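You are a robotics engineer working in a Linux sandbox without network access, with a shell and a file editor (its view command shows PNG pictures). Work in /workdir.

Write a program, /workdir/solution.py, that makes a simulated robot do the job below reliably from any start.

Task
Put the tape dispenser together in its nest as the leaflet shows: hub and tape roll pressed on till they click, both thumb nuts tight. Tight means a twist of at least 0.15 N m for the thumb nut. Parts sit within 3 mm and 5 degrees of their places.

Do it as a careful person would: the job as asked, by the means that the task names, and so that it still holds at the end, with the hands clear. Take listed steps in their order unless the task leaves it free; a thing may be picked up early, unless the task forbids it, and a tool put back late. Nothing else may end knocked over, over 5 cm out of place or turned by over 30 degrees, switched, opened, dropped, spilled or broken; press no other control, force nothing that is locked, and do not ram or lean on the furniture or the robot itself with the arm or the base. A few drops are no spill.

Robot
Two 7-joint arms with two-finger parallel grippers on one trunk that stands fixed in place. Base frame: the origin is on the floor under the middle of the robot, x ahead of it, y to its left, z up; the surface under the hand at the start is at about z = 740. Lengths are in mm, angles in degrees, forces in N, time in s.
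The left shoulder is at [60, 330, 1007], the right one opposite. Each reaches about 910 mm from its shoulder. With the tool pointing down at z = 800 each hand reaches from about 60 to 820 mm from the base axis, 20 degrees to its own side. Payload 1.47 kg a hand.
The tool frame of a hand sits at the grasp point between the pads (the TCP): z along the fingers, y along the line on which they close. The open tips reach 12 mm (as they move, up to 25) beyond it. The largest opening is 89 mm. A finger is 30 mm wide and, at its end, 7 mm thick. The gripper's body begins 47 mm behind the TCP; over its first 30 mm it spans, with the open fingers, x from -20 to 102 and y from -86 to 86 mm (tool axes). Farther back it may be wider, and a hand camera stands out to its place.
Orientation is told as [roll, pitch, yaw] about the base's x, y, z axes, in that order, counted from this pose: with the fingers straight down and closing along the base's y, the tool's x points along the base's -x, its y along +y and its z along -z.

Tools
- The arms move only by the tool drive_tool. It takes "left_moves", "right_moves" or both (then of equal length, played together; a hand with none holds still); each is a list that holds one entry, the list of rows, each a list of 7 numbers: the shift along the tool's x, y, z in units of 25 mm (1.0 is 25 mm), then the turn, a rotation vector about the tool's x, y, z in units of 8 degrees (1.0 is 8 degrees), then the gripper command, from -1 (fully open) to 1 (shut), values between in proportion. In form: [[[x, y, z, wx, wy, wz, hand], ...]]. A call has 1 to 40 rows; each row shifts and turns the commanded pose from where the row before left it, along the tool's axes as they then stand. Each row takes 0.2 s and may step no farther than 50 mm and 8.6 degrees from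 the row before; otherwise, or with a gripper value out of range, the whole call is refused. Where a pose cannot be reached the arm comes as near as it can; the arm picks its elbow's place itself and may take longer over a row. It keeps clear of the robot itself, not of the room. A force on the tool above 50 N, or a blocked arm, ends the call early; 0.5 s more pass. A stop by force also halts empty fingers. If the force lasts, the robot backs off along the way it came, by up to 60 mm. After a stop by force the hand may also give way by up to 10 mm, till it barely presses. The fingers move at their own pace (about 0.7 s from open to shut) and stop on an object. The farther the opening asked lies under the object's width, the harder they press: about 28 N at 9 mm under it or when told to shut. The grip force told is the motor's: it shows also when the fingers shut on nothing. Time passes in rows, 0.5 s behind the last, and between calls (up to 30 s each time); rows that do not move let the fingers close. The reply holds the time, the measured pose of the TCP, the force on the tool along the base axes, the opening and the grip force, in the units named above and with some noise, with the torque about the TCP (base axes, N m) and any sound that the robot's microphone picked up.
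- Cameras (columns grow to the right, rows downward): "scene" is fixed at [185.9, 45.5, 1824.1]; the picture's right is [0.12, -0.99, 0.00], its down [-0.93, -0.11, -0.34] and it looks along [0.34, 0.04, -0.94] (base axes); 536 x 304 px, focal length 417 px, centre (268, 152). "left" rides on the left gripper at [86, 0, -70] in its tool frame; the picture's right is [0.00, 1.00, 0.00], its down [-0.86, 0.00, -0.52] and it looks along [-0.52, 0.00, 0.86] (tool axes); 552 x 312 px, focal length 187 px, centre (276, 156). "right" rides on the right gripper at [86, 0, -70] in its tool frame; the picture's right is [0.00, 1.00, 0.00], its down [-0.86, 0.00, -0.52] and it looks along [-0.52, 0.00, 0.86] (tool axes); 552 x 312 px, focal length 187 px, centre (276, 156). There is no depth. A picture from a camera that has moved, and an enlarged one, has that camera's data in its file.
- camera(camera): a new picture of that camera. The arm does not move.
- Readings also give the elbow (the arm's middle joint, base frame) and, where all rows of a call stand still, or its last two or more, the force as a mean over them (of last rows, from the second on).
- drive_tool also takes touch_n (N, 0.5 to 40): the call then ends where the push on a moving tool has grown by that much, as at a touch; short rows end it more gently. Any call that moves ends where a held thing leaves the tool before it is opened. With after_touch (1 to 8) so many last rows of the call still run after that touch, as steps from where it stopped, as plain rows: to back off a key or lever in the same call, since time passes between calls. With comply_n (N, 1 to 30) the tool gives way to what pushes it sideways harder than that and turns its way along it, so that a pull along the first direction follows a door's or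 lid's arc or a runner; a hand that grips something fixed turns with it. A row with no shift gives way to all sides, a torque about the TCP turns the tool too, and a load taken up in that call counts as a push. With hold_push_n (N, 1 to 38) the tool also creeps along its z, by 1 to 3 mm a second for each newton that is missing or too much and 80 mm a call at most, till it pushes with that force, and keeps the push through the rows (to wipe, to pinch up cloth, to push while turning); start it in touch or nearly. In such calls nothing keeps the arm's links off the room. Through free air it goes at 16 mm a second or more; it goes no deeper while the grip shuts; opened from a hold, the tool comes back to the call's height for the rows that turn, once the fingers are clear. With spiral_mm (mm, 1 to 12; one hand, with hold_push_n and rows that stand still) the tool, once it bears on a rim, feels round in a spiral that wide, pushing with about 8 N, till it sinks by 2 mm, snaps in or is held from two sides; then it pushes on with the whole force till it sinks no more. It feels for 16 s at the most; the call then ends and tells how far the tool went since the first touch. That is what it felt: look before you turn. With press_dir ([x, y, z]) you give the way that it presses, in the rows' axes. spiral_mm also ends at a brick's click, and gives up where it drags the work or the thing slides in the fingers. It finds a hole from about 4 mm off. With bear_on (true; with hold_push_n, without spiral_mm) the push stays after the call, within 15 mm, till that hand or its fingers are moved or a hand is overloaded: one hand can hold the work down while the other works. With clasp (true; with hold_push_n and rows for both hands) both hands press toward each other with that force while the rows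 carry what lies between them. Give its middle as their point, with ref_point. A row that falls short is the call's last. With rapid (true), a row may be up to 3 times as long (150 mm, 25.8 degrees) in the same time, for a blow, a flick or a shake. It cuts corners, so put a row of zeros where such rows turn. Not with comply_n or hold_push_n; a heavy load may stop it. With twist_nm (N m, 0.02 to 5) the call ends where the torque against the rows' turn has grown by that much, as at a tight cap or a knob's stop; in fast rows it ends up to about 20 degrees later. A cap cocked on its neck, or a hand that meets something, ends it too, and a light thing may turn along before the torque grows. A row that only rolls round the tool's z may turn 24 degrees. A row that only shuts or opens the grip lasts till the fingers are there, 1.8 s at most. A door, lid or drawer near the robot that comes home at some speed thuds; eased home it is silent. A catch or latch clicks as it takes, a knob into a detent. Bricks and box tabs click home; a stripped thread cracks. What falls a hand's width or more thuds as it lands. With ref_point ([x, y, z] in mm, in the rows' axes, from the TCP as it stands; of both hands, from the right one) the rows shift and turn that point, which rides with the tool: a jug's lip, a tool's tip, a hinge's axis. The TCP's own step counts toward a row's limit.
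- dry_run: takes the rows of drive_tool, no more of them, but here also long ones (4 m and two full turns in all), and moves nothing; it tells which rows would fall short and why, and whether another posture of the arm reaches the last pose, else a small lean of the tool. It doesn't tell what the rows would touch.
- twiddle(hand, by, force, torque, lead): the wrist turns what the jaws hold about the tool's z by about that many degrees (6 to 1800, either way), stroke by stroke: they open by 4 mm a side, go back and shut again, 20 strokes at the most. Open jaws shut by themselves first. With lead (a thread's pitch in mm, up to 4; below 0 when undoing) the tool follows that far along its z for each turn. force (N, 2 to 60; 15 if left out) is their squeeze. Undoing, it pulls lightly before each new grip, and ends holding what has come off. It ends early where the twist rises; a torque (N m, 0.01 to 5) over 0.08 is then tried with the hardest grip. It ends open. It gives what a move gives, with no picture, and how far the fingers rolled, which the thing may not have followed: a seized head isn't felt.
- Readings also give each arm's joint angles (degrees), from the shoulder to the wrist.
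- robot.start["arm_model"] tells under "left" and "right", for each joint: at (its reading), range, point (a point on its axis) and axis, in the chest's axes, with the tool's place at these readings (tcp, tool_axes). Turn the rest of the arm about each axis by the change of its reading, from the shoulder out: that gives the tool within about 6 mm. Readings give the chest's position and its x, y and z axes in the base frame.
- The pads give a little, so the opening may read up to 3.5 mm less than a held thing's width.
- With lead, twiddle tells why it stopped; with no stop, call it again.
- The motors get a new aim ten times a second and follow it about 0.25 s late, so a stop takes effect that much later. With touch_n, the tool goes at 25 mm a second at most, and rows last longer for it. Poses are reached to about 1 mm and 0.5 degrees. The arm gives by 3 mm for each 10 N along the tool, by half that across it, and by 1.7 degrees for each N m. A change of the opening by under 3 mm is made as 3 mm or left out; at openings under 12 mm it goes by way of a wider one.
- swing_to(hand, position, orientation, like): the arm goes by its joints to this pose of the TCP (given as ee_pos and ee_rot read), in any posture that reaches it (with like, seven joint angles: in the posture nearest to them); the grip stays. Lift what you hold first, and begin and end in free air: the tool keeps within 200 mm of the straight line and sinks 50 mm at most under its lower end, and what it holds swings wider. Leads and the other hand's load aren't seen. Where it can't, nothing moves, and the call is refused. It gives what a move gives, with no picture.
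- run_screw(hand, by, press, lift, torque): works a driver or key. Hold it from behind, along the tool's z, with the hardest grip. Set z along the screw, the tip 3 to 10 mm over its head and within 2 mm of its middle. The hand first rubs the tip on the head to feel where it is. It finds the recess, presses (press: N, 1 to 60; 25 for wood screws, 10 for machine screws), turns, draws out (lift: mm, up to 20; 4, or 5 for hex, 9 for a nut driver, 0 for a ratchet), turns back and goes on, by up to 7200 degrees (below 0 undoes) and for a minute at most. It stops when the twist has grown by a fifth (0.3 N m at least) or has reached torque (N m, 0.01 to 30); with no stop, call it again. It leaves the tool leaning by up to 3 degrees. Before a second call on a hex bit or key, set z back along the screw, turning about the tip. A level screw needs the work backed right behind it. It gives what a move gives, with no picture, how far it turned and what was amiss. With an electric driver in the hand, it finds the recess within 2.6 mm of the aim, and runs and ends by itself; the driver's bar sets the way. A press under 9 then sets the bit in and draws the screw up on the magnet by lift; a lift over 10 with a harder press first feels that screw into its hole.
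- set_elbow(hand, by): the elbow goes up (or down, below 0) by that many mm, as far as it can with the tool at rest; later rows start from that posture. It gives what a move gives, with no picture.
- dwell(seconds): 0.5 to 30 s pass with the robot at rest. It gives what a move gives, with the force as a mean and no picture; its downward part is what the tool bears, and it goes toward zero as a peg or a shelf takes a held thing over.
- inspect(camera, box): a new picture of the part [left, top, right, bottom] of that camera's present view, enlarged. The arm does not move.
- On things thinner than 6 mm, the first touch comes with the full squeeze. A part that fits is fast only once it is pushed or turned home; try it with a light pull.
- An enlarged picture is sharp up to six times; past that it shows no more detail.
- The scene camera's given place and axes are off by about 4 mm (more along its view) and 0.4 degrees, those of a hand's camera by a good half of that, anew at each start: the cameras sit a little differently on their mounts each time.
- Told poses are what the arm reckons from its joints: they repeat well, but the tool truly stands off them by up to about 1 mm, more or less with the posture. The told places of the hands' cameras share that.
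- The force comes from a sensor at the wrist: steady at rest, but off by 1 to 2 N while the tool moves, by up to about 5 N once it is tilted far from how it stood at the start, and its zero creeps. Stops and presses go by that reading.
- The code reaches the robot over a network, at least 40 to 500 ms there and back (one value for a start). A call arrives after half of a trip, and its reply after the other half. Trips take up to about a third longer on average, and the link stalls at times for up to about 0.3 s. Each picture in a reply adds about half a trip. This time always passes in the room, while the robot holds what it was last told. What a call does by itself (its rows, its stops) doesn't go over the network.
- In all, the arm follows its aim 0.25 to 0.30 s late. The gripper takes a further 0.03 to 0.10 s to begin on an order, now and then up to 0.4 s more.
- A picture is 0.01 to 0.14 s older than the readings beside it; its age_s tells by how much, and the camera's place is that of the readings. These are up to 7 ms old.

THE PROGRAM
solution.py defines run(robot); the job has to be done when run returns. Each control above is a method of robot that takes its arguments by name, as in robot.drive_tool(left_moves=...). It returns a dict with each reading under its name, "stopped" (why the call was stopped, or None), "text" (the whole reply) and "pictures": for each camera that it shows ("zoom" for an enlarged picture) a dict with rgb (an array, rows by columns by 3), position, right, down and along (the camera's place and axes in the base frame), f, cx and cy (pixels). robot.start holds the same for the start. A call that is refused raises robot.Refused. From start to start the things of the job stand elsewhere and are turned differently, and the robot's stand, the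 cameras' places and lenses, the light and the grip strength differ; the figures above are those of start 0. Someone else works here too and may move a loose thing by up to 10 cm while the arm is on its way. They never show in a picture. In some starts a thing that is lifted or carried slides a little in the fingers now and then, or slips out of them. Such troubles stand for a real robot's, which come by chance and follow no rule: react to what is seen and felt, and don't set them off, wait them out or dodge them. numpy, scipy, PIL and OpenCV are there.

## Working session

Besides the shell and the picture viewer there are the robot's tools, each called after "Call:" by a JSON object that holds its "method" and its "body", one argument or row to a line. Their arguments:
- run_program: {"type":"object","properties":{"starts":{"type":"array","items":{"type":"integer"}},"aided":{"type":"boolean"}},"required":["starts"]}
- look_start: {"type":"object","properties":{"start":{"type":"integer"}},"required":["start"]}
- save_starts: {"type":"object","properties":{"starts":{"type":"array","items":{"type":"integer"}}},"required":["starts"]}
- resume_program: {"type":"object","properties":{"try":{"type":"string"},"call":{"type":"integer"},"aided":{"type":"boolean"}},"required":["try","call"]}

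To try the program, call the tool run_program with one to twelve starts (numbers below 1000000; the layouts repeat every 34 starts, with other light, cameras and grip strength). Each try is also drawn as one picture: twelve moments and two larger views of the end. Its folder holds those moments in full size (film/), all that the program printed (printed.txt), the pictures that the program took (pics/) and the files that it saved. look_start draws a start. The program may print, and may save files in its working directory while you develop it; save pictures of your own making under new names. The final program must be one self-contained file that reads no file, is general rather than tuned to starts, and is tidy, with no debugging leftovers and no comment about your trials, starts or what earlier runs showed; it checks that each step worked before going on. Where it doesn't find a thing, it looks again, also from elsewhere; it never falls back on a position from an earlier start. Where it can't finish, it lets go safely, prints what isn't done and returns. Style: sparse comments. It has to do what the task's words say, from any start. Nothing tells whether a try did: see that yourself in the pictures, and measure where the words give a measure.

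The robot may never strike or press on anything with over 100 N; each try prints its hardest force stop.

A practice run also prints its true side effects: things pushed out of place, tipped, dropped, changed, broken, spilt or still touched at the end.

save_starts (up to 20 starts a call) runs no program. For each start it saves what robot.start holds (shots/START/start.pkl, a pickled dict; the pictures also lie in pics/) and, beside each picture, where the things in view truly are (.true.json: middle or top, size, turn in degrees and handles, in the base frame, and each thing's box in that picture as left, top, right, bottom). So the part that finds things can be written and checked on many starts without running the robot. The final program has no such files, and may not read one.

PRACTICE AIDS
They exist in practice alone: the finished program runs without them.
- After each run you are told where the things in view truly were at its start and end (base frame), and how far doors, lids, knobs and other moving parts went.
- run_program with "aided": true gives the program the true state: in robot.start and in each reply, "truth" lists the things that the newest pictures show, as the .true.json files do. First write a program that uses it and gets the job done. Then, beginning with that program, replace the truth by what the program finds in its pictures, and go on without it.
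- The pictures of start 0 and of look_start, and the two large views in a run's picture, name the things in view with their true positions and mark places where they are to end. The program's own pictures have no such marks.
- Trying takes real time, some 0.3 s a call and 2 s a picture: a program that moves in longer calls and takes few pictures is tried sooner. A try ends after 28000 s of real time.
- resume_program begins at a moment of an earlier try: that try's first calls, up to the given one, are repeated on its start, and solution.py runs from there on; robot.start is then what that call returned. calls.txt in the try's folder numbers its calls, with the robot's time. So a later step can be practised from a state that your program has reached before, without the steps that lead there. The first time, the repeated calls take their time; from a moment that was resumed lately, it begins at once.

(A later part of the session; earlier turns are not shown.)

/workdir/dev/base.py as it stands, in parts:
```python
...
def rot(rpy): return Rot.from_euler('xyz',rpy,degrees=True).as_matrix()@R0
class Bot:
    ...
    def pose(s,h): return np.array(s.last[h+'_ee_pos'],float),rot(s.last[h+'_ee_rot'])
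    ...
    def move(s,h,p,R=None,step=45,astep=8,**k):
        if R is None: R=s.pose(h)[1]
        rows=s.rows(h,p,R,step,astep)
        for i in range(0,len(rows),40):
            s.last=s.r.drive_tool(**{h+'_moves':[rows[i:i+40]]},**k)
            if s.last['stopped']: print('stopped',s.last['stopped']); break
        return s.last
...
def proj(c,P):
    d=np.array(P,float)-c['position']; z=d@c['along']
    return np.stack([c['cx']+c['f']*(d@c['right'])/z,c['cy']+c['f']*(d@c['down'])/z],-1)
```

Call:
{"method": "run_program", "body": {
  "starts": [4],
  "aided": true
}}

```text
start 4: the program ran to its end; ended at 11 s after 13 calls; force stops 0; side effects: none; picture: runs/004_start4/film.png
truly, at the start (base frame, mm): dispenser frame middle [642.0, 376.0, 776.0], turned -178.0 degrees; guide sleeve middle [508.0, 119.0, 765.0], turned -9.0 degrees; rubber roller middle [459.0, 166.0, 765.0], turned 176.0 degrees; palm cover middle [587.0, 254.0, 765.0], turned -156.0 degrees; side plate middle [681.0, -420.0, 746.0], turned -120.0 degrees; roll hub middle [417.0, -13.0, 759.0], turned 27.0 degrees; spare tape roll middle [410.0, -265.0, 764.0], turned 159.0 degrees; thumb nut middle [616.0, -275.0, 746.0], turned -68.0 degrees; thumb nut middle [745.0, -355.0, 746.0], turned -29.0 degrees
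truly, at the end (base frame, mm): dispenser frame middle [642.0, 376.0, 776.0], turned -178.0 degrees; guide sleeve middle [508.0, 119.0, 765.0], turned -9.0 degrees; rubber roller middle [459.0, 166.0, 765.0], turned 176.0 degrees; palm cover middle [587.0, 254.0, 765.0], turned -156.0 degrees; side plate middle [681.0, -420.0, 746.0], turned -120.0 degrees; roll hub middle [417.0, -13.0, 759.0], turned 27.0 degrees; spare tape roll middle [410.0, -265.0, 764.0], turned 159.0 degrees; thumb nut middle [616.0, -275.0, 746.0], turned -68.0 degrees; thumb nut middle [745.0, -355.0, 746.0], turned -29.0 degrees
, 'age_s': 0.063, 'rgb': (312, 552, 3)}
4.00 times; it has an f, cx and cy of its own {'position': array([572.9,  39.3, 987.8]), 'right': array([-0.0019,  1.    , -0.0052]), 'down': array([0.5585, 0.0054, 0.8296]), 'along': array([ 0.8296, -0.0014, -0.5585]), 'f': 749.7, 'cx': 552.0, 'cy': 312.0, 'age_s': 0.08, 'rgb': (312, 552, 3)}
4.00 times; it has an f, cx and cy of its own {'position': array([572.9,  39.3, 987.8]), 'right': array([-0.0019,  1.    , -0.0052]), 'down': array([0.5585, 0.0054, 0.8296]), 'along': array([ 0.8296, -0.0014, -0.5585]), 'f': 749.7, 'cx': 0.0, 'cy': 312.0, 'age_s': 0.087, 'rgb': (312, 552, 3)}
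4.00 times; it has an f, cx and cy of its own {'position': array([572.9,  39.3, 987.8]), 'right': array([-0.0019,  1.    , -0.0052]), 'down': array([0.5585, 0.0054, 0.8296]), 'along': array([ 0.8296, -0.0013, -0.5585]), 'f': 749.7, 'cx': 552.0, 'cy': 0.0, 'age_s': 0.08, 'rgb': (312, 552, 3)}
4.00 times; it has an f, cx and cy of its own {'position': array([572.9,  39.3, 987.8]), 'right': array([-0.0019,  1.    , -0.0052]), 'down': array([0.5585, 0.0054, 0.8295]), 'along': array([ 0.8296, -0.0013, -0.5585]), 'f': 749.7, 'cx': 0.0, 'cy': 0.0, 'age_s': 0.094, 'rgb': (312, 552, 3)}
taken [{'name': 'dispenser frame', 'centre': [642.0, 376.0, 776.0], 'size': [144.0, 110.0, 73.0], 'yaw': -178.0, 'tilt': 0, 'foot_top_z': [740.0, 813.0]}, {'name': 'guide sleeve', 'centre': [508.0, 119.0, 765.0], 'size': [13.0, 13.0, 50.0], 'yaw': -9.0, 'tilt': 0, 'foot_top_z': [740.0, 790.0]}, {'name': 'rubber roller', 'centre': [459.0, 166.0, 765.0], 'size': [28.0, 28.0, 50.0], 'yaw': 176.0, 'tilt': 0, 'foot_top_z': [740.0, 790.0]}, {'name': 'palm cover', 'centre': [587.0, 254.0, 765.0], 'size': [102.0, 35.0, 50.0], 'yaw': -156.0, 'tilt': 0, 'foot_top_z': [740.0, 790.0]}, {'name': 'side plate', 'centre': [681.0, -420.0, 746.0], 'size': [64.0, 91.0, 13.0], 'yaw': -120.0, 'tilt': 0, 'foot_top_z': [740.0, 753.0]}, {'name': 'roll hub', 'centre': [417.0, -13.0, 759.0], 'size': [84.0, 84.0, 38.0], 'yaw': 27.0, 'tilt': 0, 'foot_top_z': [740.0, 778.0]}, {'name': 'spare tape roll', 'centre': [410.0, -265.0, 764.0], 'size': [99.0, 99.0, 48.0], 'yaw': 159.0, 'tilt': 0, 'foot_top_z': [740.0, 788.0]}, {'name': 'thumb nut', 'centre': [616.0, -275.0, 746.0], 'size': [23.0, 23.0, 12.0], 'yaw': -68.0, 'tilt': 0, 'foot_top_z': [740.0, 752.0]}, {'name': 'thumb nut', 'centre': [745.0, -355.0, 746.0], 'size': [23.0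, 23.0, 12.0], 'yaw': -29.0, 'tilt': 0, 'foot_top_z': [740.0, 752.0]}]
```

```bash
cd /workdir; ls -R runs/004_start4; cut -c1-900 runs/004_start4/printed.txt | head -40; cat runs/004_start4/calls.txt | cut -c1-200
```

```text
runs/004_start4:
calls.txt
film
film.png
pics
printed.txt
solution.py

runs/004_start4/film:
00_0s.png
01_0s.png
02_5s.png
03_5s.png
04_5s.png
05_11s.png
06_11s.png
07_11s.png
08_11s.png
09_11s.png
10_11s.png
11_11s.png

runs/004_start4/pics:
000_left.json
000_left.png
000_right.json
000_right.png
000_scene.json
000_scene.png
003_left.json
003_left.png
004_zoom.json
004_zoom.png
006_zoom.json
006_zoom.png
007_zoom.json
007_zoom.png
008_zoom.json
008_zoom.png
009_zoom.json
009_zoom.png
010_zoom.json
010_zoom.png
011_zoom.json
011_zoom.png
012_zoom.json
012_zoom.png
015_scene.json
015_scene.png
[{'name': 'dispenser frame', 'centre': [642.0, 376.0, 776.0], 'size': [144.0, 110.0, 73.0], 'yaw': -178.0, 'tilt': 0, 'foot_top_z': [740.0, 813.0]}, {'name': 'guide sleeve', 'centre': [508.0, 119.0, 765.0], 'size': [13.0, 13.0, 50.0], 'yaw': -9.0, 'tilt': 0, 'foot_top_z': [740.0, 790.0]}, {'name': 'rubber roller', 'centre': [459.0, 166.0, 765.0], 'size': [28.0, 28.0, 50.0], 'yaw': 176.0, 'tilt': 0, 'foot_top_z': [740.0, 790.0]}, {'name': 'palm cover', 'centre': [587.0, 254.0, 765.0], 'size': [102.0, 35.0, 50.0], 'yaw': -156.0, 'tilt': 0, 'foot_top_z': [740.0, 790.0]}, {'name': 'side plate', 'centre': [681.0, -420.0, 746.0], 'size': [64.0, 91.0, 13.0], 'yaw': -120.0, 'tilt': 0, 'foot_top_z': [740.0, 753.0]}, {'name': 'roll hub', 'centre': [417.0, -13.0, 759.0], 'size': [84.0, 84.0, 38.0], 'yaw': 27.0, 'tilt': 0, 'foot_top_z': [740.0, 778.0]}, {'name': 'spare tape roll', 'centre': [410.0, 
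dict_keys(['stopped', 'text', 't', 'left_ee_pos', 'left_ee_rot', 'left_contact_force', 'left_wrist_torque', 'left_finger_gap', 'left_grip_force', 'left_joint angles', 'left_elbow', 'right_ee_pos', 'right_ee_rot', 'right_contact_force', 'right_wrist_torque', 'right_finger_gap', 'right_grip_force', 'right_joint angles', 'right_elbow', "right joints allow a turn about the tool's z of", 'chest position', 'chest axes', 'truth', 'pictures']) dict_keys([])
t: 1.5
left_ee_pos: [382.8, 82.9, 1096.8]
left_ee_rot: [0.0, 0.0, 0.1]
left_contact_force: [-0.2, 0.2, -0.2]
left_wrist_torque: [-0.03, -0.03, 0.01]
left_finger_gap: 88.9
left_grip_force: 0.1
left_joint angles: [42.2, -13.7, -4.1, 110.0, -1.0, 83.7, -141.6]
left_elbow: [49.0, 345.0, 1304.1]
right_ee_pos: [349.4, -400.4, 1049.9]
right_ee_rot: [0.1, -0.1, 0.1]
right_contact_force: [-0.3, 0.0, -0.2]
right_wrist_torque: [-0.01, -0.05, 0.0]
right_finger_gap: 88.9
right_grip_force: 0.1
right_joint angles: [67.1, -67.0, -44.1, 130.8, -41.4, 104.2, -145.9]
right_elbow: [-6.1, -579.1, 1156.0]
right joints allow a turn about the tool's z of: [360.0, -70.0]
chest position: [0.0, -0.0, 1006.9]
chest axes: [[1.0, -0.0001, 0.0], [0.0001, 1.0, 0.0], [0.0, 0.0, 1.0]]
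taken [{'name': 'dispenser frame', 'centre': [642.0, 376.0, 776.0], 'size': [144.0, 110.0, 73.0], 'yaw': -178.0, 'tilt': 0, 'foot_top_z': [740.0, 813.0]}, {'name': 'guide sleeve', 'centre': [508.0, 119.0, 765.0], 'size': [13.0, 13.0, 50.0], 'yaw': -9.0, 'tilt': 0, 'foot_top_z': [740.0, 790.0]}, {'name': 'rubber roller', 'centre': [459.0, 166.0, 765.0], 'size': [28.0, 28.0, 50.0], 'yaw': 176.0, 'tilt': 0, 'foot_top_z': [740.0, 790.0]}, {'name': 'palm cover', 'centre': [587.0, 254.0, 765.0], 'size': [102.0, 35.0, 50.0], 'yaw': -156.0, 'tilt': 0, 'foot_top_z': [740.0, 790.0]}, {'name': 'side plate', 'centre': [681.0, -420.0, 746.0], 'size': [64.0, 91.0, 13.0], 'yaw': -120.0, 'tilt': 0, 'foot_top_z': [740.0, 753.0]}, {'name': 'roll hub', 'centre': [417.0, -13.0, 759.0], 'size': [84.0, 84.0, 38.0], 'yaw': 27.0, 'tilt': 0, 'foot_top_z': [740.0, 778.0]}, {'name': 'spare tape roll', 'centre': [4
1.56 times; it has an f, cx and cy of its own {'position': array([572.9,  39.3, 987.9]), 'right': array([-0.0019,  1.    , -0.0053]), 'down': array([0.5583, 0.0055, 0.8296]), 'along': array([ 0.8296, -0.0014, -0.5583]), 'f': 292.4, 'cx': 276.0, 'cy': 243.4, 'age_s': 0.073, 'rgb': (312, 552, 3)}
2.00 times; it has an f, cx and cy of its own {'position': array([572.9,  39.3, 987.8]), 'right': array([-0.0019,  1.    , -0.0053]), 'down': array([0.5584, 0.0055, 0.8296]), 'along': array([ 0.8296, -0.0014, -0.5584]), 'f': 374.9, 'cx': 276.0, 'cy': 156.0, 'age_s': 0.09, 'rgb': (312, 552, 3)}
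4.00 times; it has an f, cx and cy of its own {'position': array([572.9,  39.3, 987.8]), 'right': array([-0.0019,  1.    , -0.0052]), 'down': array([0.5584, 0.0054, 0.8296]), 'along': array([ 0.8296, -0.0013, -0.5584]), 'f': 749.7, 'cx': 552.0, 'cy': 624.0, 'age_s': 0.083, 'rgb': (312, 552, 3)}
4.00 times; it has an f, cx and cy of its own {'position': array([572.9,  39.3, 987.8]), 'right': array([-0.0019,  1.    , -0.0052]), 'down': array([0.5585, 0.0054, 0.8295]), 'along': array([ 0.8296, -0.0014, -0.5585]), 'f': 749.7, 'cx': 0.0, 'cy': 624.0, 'age_s': 0.063, 'rgb': (312, 552, 3)}
4.00 times; it has an f, cx and cy of its own {'position': array([572.9,  39.3, 987.8]), 'right': array([-0.0019,  1.    , -0.0052]), 'down': array([0.5585, 0.0054, 0.8296]), 'along': array([ 0.8296, -0.0014, -0.5585]), 'f': 749.7, 'cx': 552.0, 'cy': 312.0, 'age_s': 0.08, 'rgb': (312, 552, 3)}
4.00 times; it has an f, cx and cy of its own {'position': array([572.9,  39.3, 987.8]), 'right': array([-0.0019,  1.    , -0.0052]), 'down': array([0.5585, 0.0054, 0.8296]), 'along': array([ 0.8296, -0.0014, -0.5585]), 'f': 749.7, 'cx': 0.0, 'cy': 312.0, 'age_s': 0.087, 'rgb': (312, 552, 3)}
4.00 times; it has an f, cx and cy of its own {'position': array([572.9,  39.3, 987.8]), 'right': array([-0.0019,  1.    , -0.0052]), 'down': array([0.5585, 0.0054, 0.8296]), 'along': array([ 0.8296, -0.0013, -0.5585]), 'f': 749.7, 'cx': 552.0, 'cy': 0.0, 'age_s': 0.08, 'rgb': (312, 552, 3)}
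4.00 times; it has an f, cx and cy of its own {'position': array([572.9,  39.3, 987.8]), 'right': array([-0.0019,  1.    , -0.0052]), 'down': array([0.5585, 0.0054, 0.8295]), 'along': array([ 0.8296, -0.0013, -0.5585]), 'f': 749.7, 'cx': 0.0, 'cy': 0.0, 'age_s': 0.094, 'rgb': (312, 552, 3)}
taken [{'name': 'dispenser frame', 'centre': [642.0, 376.0, 776.0], 'size': [144.0, 110.0, 73.0], 'yaw': -178.0, 'tilt': 0, 'foot_top_z': [740.0, 813.0]}, {'name': 'guide sleeve', 'centre': [508.0, 119.0, 765.0], 'size': [13.0, 13.0, 50.0], 'yaw': -9.0, 'tilt': 0, 'foot_top_z': [740.0, 790.0]}, {'name': 'rubber roller', 'centre': [459.0, 166.0, 765.0], 'size': [28.0, 28.0, 50.0], 'yaw': 176.0, 'tilt': 0, 'foot_top_z': [740.0, 790.0]}, {'name': 'palm cover', 'centre': [587.0, 254.0, 765.0], 'size': [102.0, 35.0, 50.0], 'yaw': -156.0, 'tilt': 0, 'foot_top_z': [740.0, 790.0]}, {'name': 'side plate', 'centre': [681.0, -420.0, 746.0], 'size': [64.0, 91.0, 13.0], 'yaw': -120.0, 'tilt': 0, 'foot_top_z': [740.0, 753.0]}, {'name': 'roll hub', 'centre': [417.0, -13.0, 759.0], 'size': [84.0, 84.0, 38.0], 'yaw': 27.0, 'tilt': 0, 'foot_top_z': [740.0, 778.0]}, {'name': 'spare tape roll', 'centre': [4
1 1.5 s drive_tool
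2 4.7 s drive_tool
3 4.8 s camera
4 5.1 s inspect
5 5.4 s inspect
6 5.6 s inspect
7 5.9 s inspect
8 6.2 s inspect
9 6.4 s inspect
10 6.7 s inspect
11 6.9 s inspect
12 11.0 s drive_tool
13 11.2 s camera
```

View /workdir/runs/004_start4/film.png

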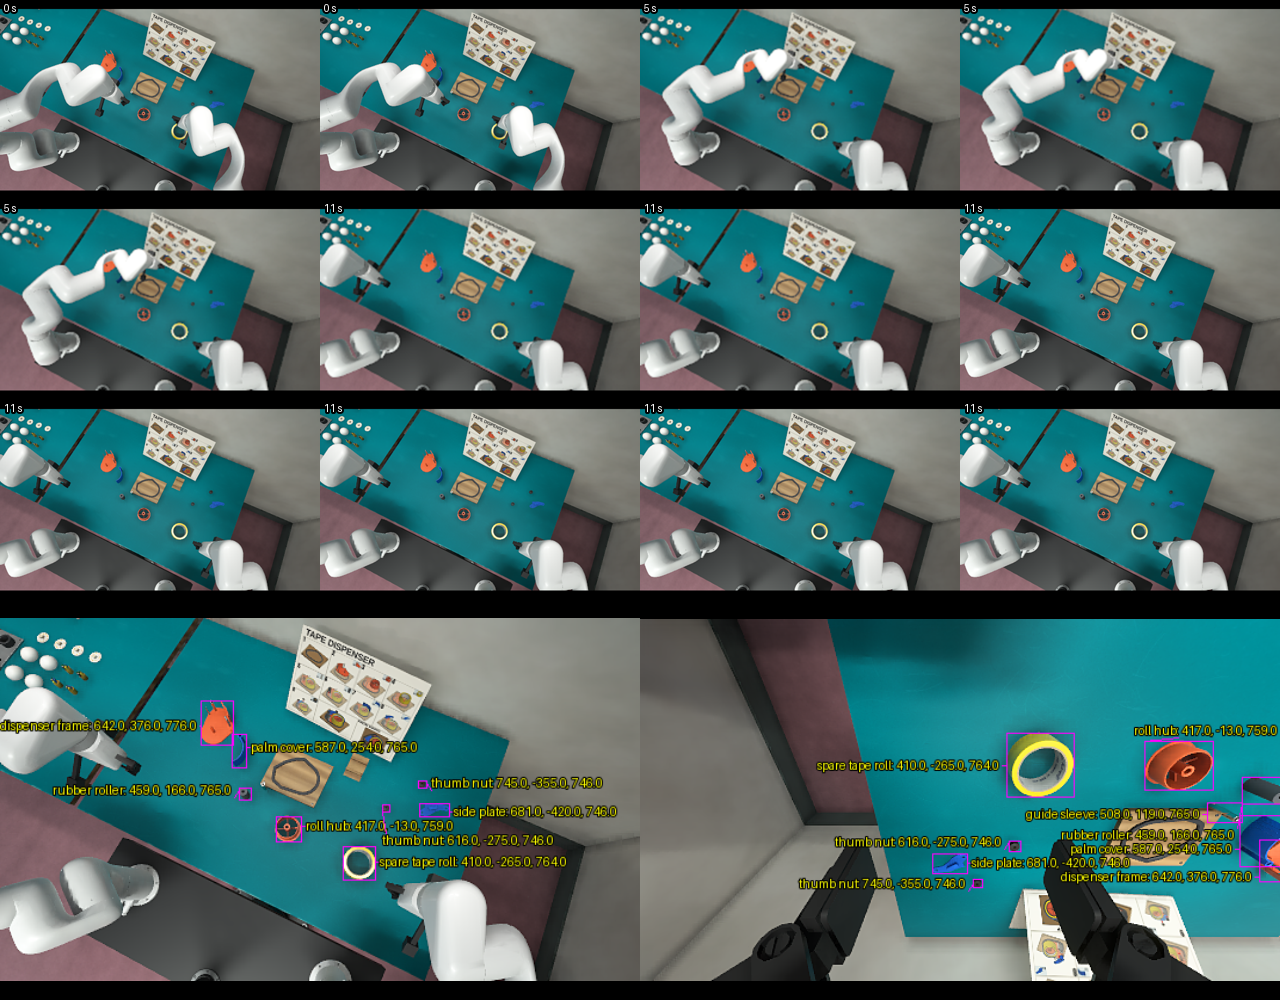

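```bash
cd /workdir; python -c "
from PIL import Image
d='runs/004_start4/pics/'
W=Image.new('RGB',(1104,936))
for i,n in enumerate(range(7,13)):
    W.paste(Image.open(d+f'{n:03d}_zoom.png'),(552*(i%2),312*(i//2)))
W.rotate(180).save('dev/a.png')
Image.open(d+'003_left.png').rotate(180).resize((1104,624)).save('dev/b.png')
"
```

```text
(no output)
```

View /workdir/dev/a.png

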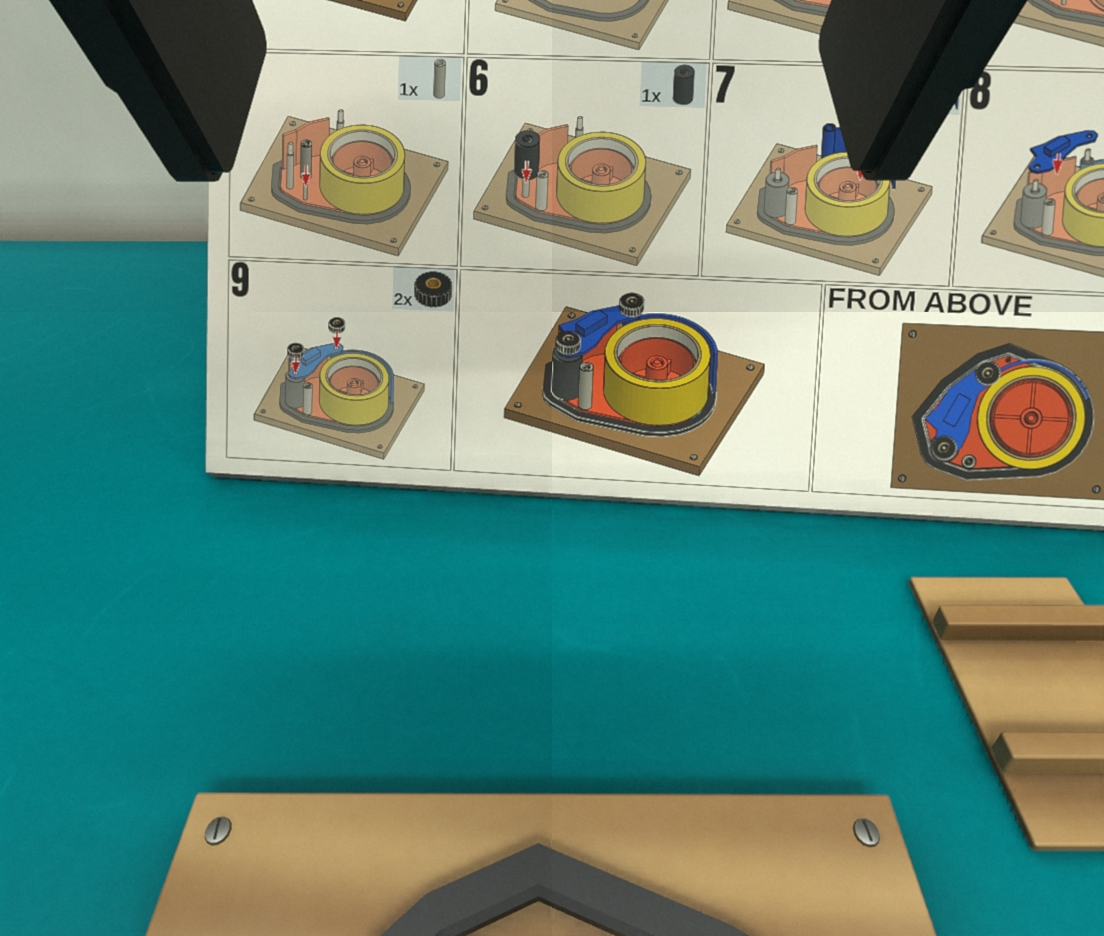

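View /workdir/dev/b.png

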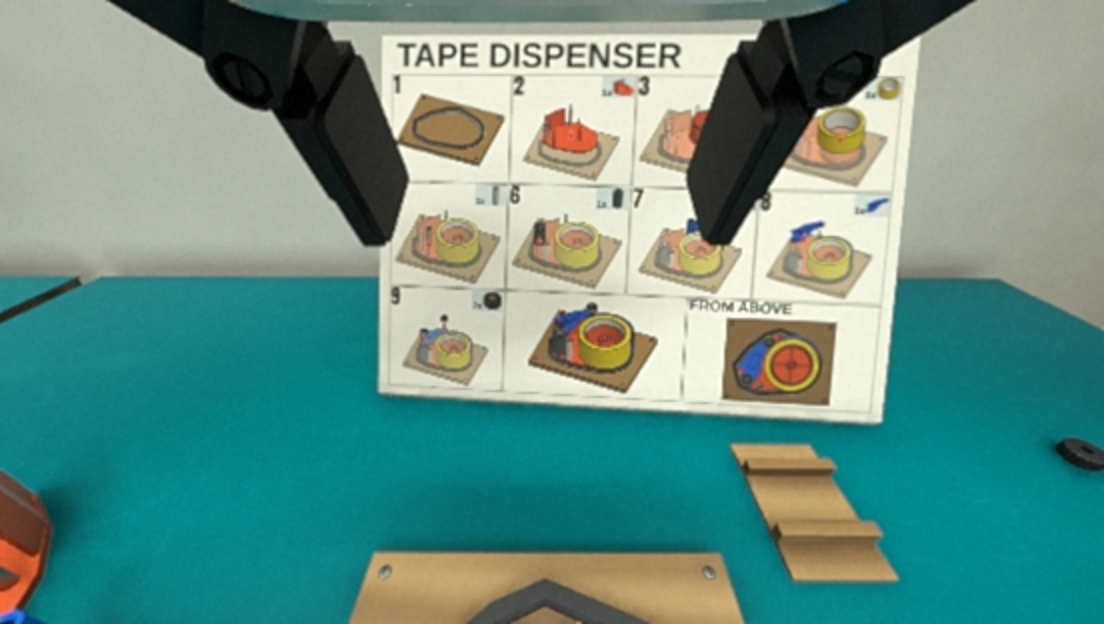

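```bash
cd /workdir; cat >> dev/base.py <<'E'
CAM=np.array([86,0,-70.]); AL=np.array([-0.516,0,0.8566])
def aim(b,h,P,dist,pitch,yaw):
    R=rot([0,pitch,yaw]); c=np.array(P,float)-R@AL*dist
    return b.move(h,c-R@CAM,R)
SH=[]
def zoom(b,h,P,z,name=''):
    p,R=b.pose(h)
    c=dict(position=p+R@CAM,along=R@AL,right=R[:,1],down=R@np.array([-0.8566,0,-0.516]),f=187.4,cx=276,cy=156)
    u,v=proj(c,P); w,hh=552/z/2,312/z/2
    u=np.clip(u,w,552-w); v=np.clip(v,hh,312-hh)
    r=b.r.inspect(camera=h,box=[int(round(u-w)),int(round(v-hh)),int(round(u-w))+int(2*w),int(round(v-hh))+int(2*hh)])
    q=r['pictures']['zoom']; q['name']=name; q['pose']=(p,R); SH.append(q); return q
def save(): pickle.dump(SH,open('shots.pkl','wb'))
E
cat dev/base.py > solution.py; cat >> solution.py <<'E'
def run(robot):
    b=Bot(robot)
    T={t['name']:np.array(t['centre']) for t in robot.start['truth']}
    b.move('right',[350,-400,1050])
    for y in (90,-90):
        b.move('left',[720,y,1040],rot([0,-25,0]))
        for j in range(3):
            for i in range(2):
                q=robot.inspect(camera='left',box=[184+92*i,92+52*j,276+92*i,144+52*j])['pictures']['zoom']; q['name']='leaf'; SH.append(q)
    T['nest']=np.array([590,50,750])
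    for h,names in (('left',[('nest',2),('dispenser frame',2),('palm cover',3),('guide sleeve',5),('rubber roller',5)]),('right',[('roll hub',3),('spare tape roll',2.5),('side plate',3),('thumb nut',6)])):
        for n,z in names:
            for pitch,yaw in ((31,0),(0,50),(-15,0),(0,-50)):
                aim(b,h,T[n],215,pitch,yaw); zoom(b,h,T[n],z,n)
                print(n,pitch,yaw,b.last[h+'_ee_pos'],b.last[h+'_ee_rot'],b.last[h+'_joint angles'],b.last[h+" joints allow a turn about the tool's z of"])
            p,R=b.pose(h); b.move(h,p+[0,0,60],rot([0,0,0]))
        b.move(h,[350,400 if h=='left' else -400,1050],rot([0,0,0]))
    save()
E
```

```text
(no output)
```

Call:
{"method": "run_program", "body": {
  "starts": [4],
  "aided": true
}}

```text
start 4: the program ran to its end; ended at 120 s after 98 calls; force stops 0; side effects: none; picture: runs/005_start4/film.png
truly, at the start (base frame, mm): dispenser frame middle [642.0, 376.0, 776.0], turned -178.0 degrees; guide sleeve middle [508.0, 119.0, 765.0], turned -9.0 degrees; rubber roller middle [459.0, 166.0, 765.0], turned 176.0 degrees; palm cover middle [587.0, 254.0, 765.0], turned -156.0 degrees; side plate middle [681.0, -420.0, 746.0], turned -120.0 degrees; roll hub middle [417.0, -13.0, 759.0], turned 27.0 degrees; spare tape roll middle [410.0, -265.0, 764.0], turned 159.0 degrees; thumb nut middle [616.0, -275.0, 746.0], turned -68.0 degrees; thumb nut middle [745.0, -355.0, 746.0], turned -29.0 degrees
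truly, at the end (base frame, mm): dispenser frame middle [642.0, 376.0, 776.0], turned -178.0 degrees; guide sleeve middle [508.0, 119.0, 765.0], turned -9.0 degrees; rubber roller middle [459.0, 166.0, 765.0], turned 176.0 degrees; palm cover middle [587.0, 254.0, 765.0], turned -156.0 degrees; side plate middle [681.0, -420.0, 746.0], turned -120.0 degrees; roll hub middle [417.0, -13.0, 759.0], turned 27.0 degrees; spare tape roll middle [410.0, -265.0, 764.0], turned 159.0 degrees; thumb nut middle [616.0, -275.0, 746.0], turned -68.0 degrees; thumb nut middle [745.0, -355.0, 746.0], turned -29.0 degrees
 117.0, -82.7, 107.1, -156.4] [10.0, -360.0]
rubber roller 31 0 [496.4, 165.8, 875.2] [-0.3, 31.0, -0.1] [-34.4, 88.6, 103.0, 86.9, -61.1, 119.6, -116.7] [60.0, -330.0]
rubber roller 0 50 [443.3, 146.8, 879.6] [0.1, -0.1, 50.3] [-52.6, 83.7, 106.2, 127.3, -75.1, 99.0, -53.0] [120.0, -270.0]
rubber roller -15 0 [405.7, 166.0, 869.0] [0.0, -15.2, -0.3] [-64.0, 88.1, 108.8, 148.0, -88.2, 96.6, -96.8] [70.0, -270.0]
rubber roller 0 -50 [442.9, 184.9, 878.8] [-0.2, 0.0, -49.9] [-58.1, 89.7, 108.8, 130.1, -77.2, 104.0, -156.1] [20.0, -360.0]
roll hub 31 0 [454.8, -13.2, 869.3] [0.0, 31.2, 0.3] [167.3, -56.1, -113.5, 84.9, -26.0, 90.8, -124.5] [300.0, -70.0]
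roll hub 0 50 [400.1, -31.5, 873.0] [-0.3, -0.2, 50.0] [141.2, -43.0, -90.5, 125.5, -49.4, 64.6, -153.0] [360.0, -30.0]
roll hub -15 0 [364.0, -13.5, 862.9] [0.0, -15.0, -0.4] [136.5, -21.2, -85.1, 138.3, -49.7, 44.9, -92.9] [280.0, -90.0]
roll hub 0 -50 [400.9, 6.2, 873.1] [-0.3, 0.2, -49.8] [156.9, -25.8, -107.3, 121.3, -30.3, 54.9, -63.7] [250.0, -130.0]
spare tape roll 31 0 [447.2, -264.3, 874.4] [0.2, 31.2, 0.2] [124.1, -49.1, -101.2, 108.6, -32.1, 93.7, -141.7] [340.0, -60.0]
spare tape roll 0 50 [394.3, -284.6, 878.8] [-0.3, -0.1, 50.0] [87.0, -64.1, -69.9, 145.9, -59.6, 79.1, -175.4] [360.0, 0.0]
spare tape roll -15 0 [356.2, -265.4, 867.8] [-0.2, -14.8, 0.1] [70.1, -62.7, -59.4, 164.8, -67.9, 63.6, -118.4] [360.0, -60.0]
spare tape roll 0 -50 [394.2, -245.6, 878.4] [0.0, -0.1, -50.1] [85.0, -43.7, -67.1, 146.5, -45.7, 63.0, -79.7] [290.0, -110.0]
side plate 31 0 [657.0, -388.0, 869.8] [-0.2, 25.4, -0.2] [165.3, -74.4, -119.5, 22.7, -54.9, 119.0, -174.2] [350.0, 0.0]
side plate 0 50 [659.1, -405.7, 867.2] [2.6, 16.8, 16.7] [143.0, -83.9, -78.2, 56.4, -87.4, 119.8, -175.0] [350.0, 0.0]
side plate -15 0 [627.3, -420.0, 849.7] [-0.3, -14.9, 0.2] [106.4, -96.8, -76.3, 111.0, -100.5, 93.2, -145.3] [320.0, -30.0]
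side plate 0 -50 [665.1, -400.3, 860.2] [0.2, 0.2, -50.0] [126.2, -90.6, -74.3, 84.1, -92.1, 105.4, -100.1] [270.0, -70.0]
thumb nut 31 0 [710.9, -382.9, 895.8] [-0.1, 12.1, -0.2] [163.8, -78.2, -82.0, 23.2, -91.0, 115.9, -171.8] [350.0, 0.0]
thumb nut 0 50 [713.8, -380.7, 886.7] [0.7, 8.9, 12.6] [152.3, -80.8, -80.0, 43.6, -89.3, 112.4, -175.6] [350.0, 0.0]
thumb nut -15 0 [691.6, -354.3, 850.1] [0.0, -15.0, 0.1] [122.3, -92.9, -78.1, 97.0, -100.8, 90.4, -142.3] [320.0, -30.0]
thumb nut 0 -50 [728.0, -337.1, 860.6] [0.0, 0.1, -50.2] [144.7, -86.7, -77.3, 62.5, -92.8, 102.8, -102.5] [280.0, -70.0]
```

```bash
cd /workdir; cat runs/005_start4/printed.txt | head -20; cat > dev/mont.py <<'E'
import pickle,sys
from PIL import Image
def mont(ims,cols,fn,rot=False,scale=1):
    ims=[Image.fromarray(i) if not isinstance(i,Image.Image) else i for i in ims]
    w=max(i.size[0] for i in ims);h=max(i.size[1] for i in ims)
    W=Image.new('RGB',(w*cols,h*((len(ims)+cols-1)//cols)))
    for k,i in enumerate(ims): W.paste(i.rotate(180) if rot else i,(w*(k%cols),h*(k//cols)))
    if scale!=1: W=W.resize((int(W.size[0]*scale),int(W.size[1]*scale)),Image.LANCZOS)
    W.save(fn)
E
cd dev; python -c "
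from mont import *
S=pickle.load(open('../runs/005_start4/shots.pkl','rb'))
L=[s['rgb'] for s in S]
mont([L[i] for i in (5,4,11,10,3,2,9,8,1,0,7,6)],4,'a.png',True,0.85)
mont(L[12:24],4,'b.png',True,0.9)
mont(L[24:36],4,'c.png',True,0.9)
mont(L[36:48],4,'d.png',True,0.9)
"
```

```text
nest 31 0 [702.8, -41.0, 1009.1] [-0.1, -16.0, 0.1] [34.7, 59.4, -8.9, 24.1, -0.5, 83.0, -148.9] [30.0, -330.0]
nest 0 50 [573.6, 32.0, 864.4] [-0.1, 0.0, 49.9] [44.6, 30.5, -17.5, 94.3, 10.5, 56.8, -106.6] [80.0, -310.0]
nest -15 0 [537.3, 49.2, 852.9] [0.1, -15.0, -0.1] [44.9, 17.2, -12.9, 119.9, -8.5, 31.1, -140.3] [40.0, -360.0]
nest 0 -50 [574.0, 69.6, 865.0] [-0.1, 0.1, -50.2] [-22.9, 47.3, 65.8, 96.2, -46.1, 68.2, -175.4] [0.0, -360.0]
dispenser frame 31 0 [657.7, 313.8, 894.4] [-0.1, 24.7, -0.1] [-5.7, 70.6, 41.6, 20.5, -35.1, 118.1, -171.2] [0.0, -350.0]
dispenser frame 0 50 [625.8, 357.0, 890.1] [-0.2, 0.0, 50.0] [-45.0, 32.4, 51.2, 99.3, -28.1, 61.9, -114.6] [80.0, -310.0]
dispenser frame -15 0 [588.9, 375.8, 880.6] [0.6, -14.9, -0.2] [-70.3, 22.9, 67.3, 124.4, -35.1, 35.7, -160.7] [30.0, -360.0]
dispenser frame 0 -50 [612.3, 387.2, 886.5] [1.4, -5.5, -32.1] [-67.5, 86.4, 104.4, 103.6, -84.9, 97.7, -175.1] [0.0, -350.0]
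palm cover 31 0 [624.2, 256.3, 875.8] [0.2, 31.1, 0.2] [-13.4, 78.7, 88.1, 34.9, -68.1, 126.6, -152.4] [20.0, -330.0]
palm cover 0 50 [570.6, 233.6, 878.9] [-0.3, 0.1, 49.8] [-54.2, 78.1, 99.3, 107.4, -75.8, 94.8, -75.4] [100.0, -280.0]
palm cover -15 0 [533.8, 253.9, 868.3] [0.3, -15.0, -0.5] [-70.0, 82.3, 101.7, 130.4, -89.8, 86.8, -118.8] [50.0, -290.0]
palm cover 0 -50 [569.5, 273.2, 879.8] [0.0, -0.7, -48.3] [-54.5, 96.9, 112.0, 108.7, -89.7, 112.3, -175.5] [0.0, -350.0]
guide sleeve 31 0 [545.5, 119.2, 875.0] [0.2, 31.3, 0.3] [-17.7, 89.6, 106.9, 65.0, -69.7, 125.0, -121.4] [50.0, -320.0]
guide sleeve 0 50 [491.8, 100.5, 879.7] [-0.1, -0.1, 49.9] [-38.6, 89.7, 107.3, 113.7, -82.7, 105.7, -54.0] [120.0, -230.0]
guide sleeve -15 0 [454.8, 118.7, 868.4] [-0.1, -14.8, -0.2] [-49.5, 91.6, 106.8, 135.2, -94.1, 101.5, -96.7] [70.0, -270.0]
guide sleeve 0 -50 [492.0, 138.1, 879.3] [0.0, 0.0, -49.8] [-44.4, 91.5, 108.5, 117.0, -82.7, 107.1, -156.4] [10.0, -360.0]
rubber roller 31 0 [496.4, 165.8, 875.2] [-0.3, 31.0, -0.1] [-34.4, 88.6, 103.0, 86.9, -61.1, 119.6, -116.7] [60.0, -330.0]
rubber roller 0 50 [443.3, 146.8, 879.6] [0.1, -0.1, 50.3] [-52.6, 83.7, 106.2, 127.3, -75.1, 99.0, -53.0] [120.0, -270.0]
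rubber roller -15 0 [405.7, 166.0, 869.0] [0.0, -15.2, -0.3] [-64.0, 88.1, 108.8, 148.0, -88.2, 96.6, -96.8] [70.0, -270.0]
rubber roller 0 -50 [442.9, 184.9, 878.8] [-0.2, 0.0, -49.9] [-58.1, 89.7, 108.8, 130.1, -77.2, 104.0, -156.1] [20.0, -360.0]
```

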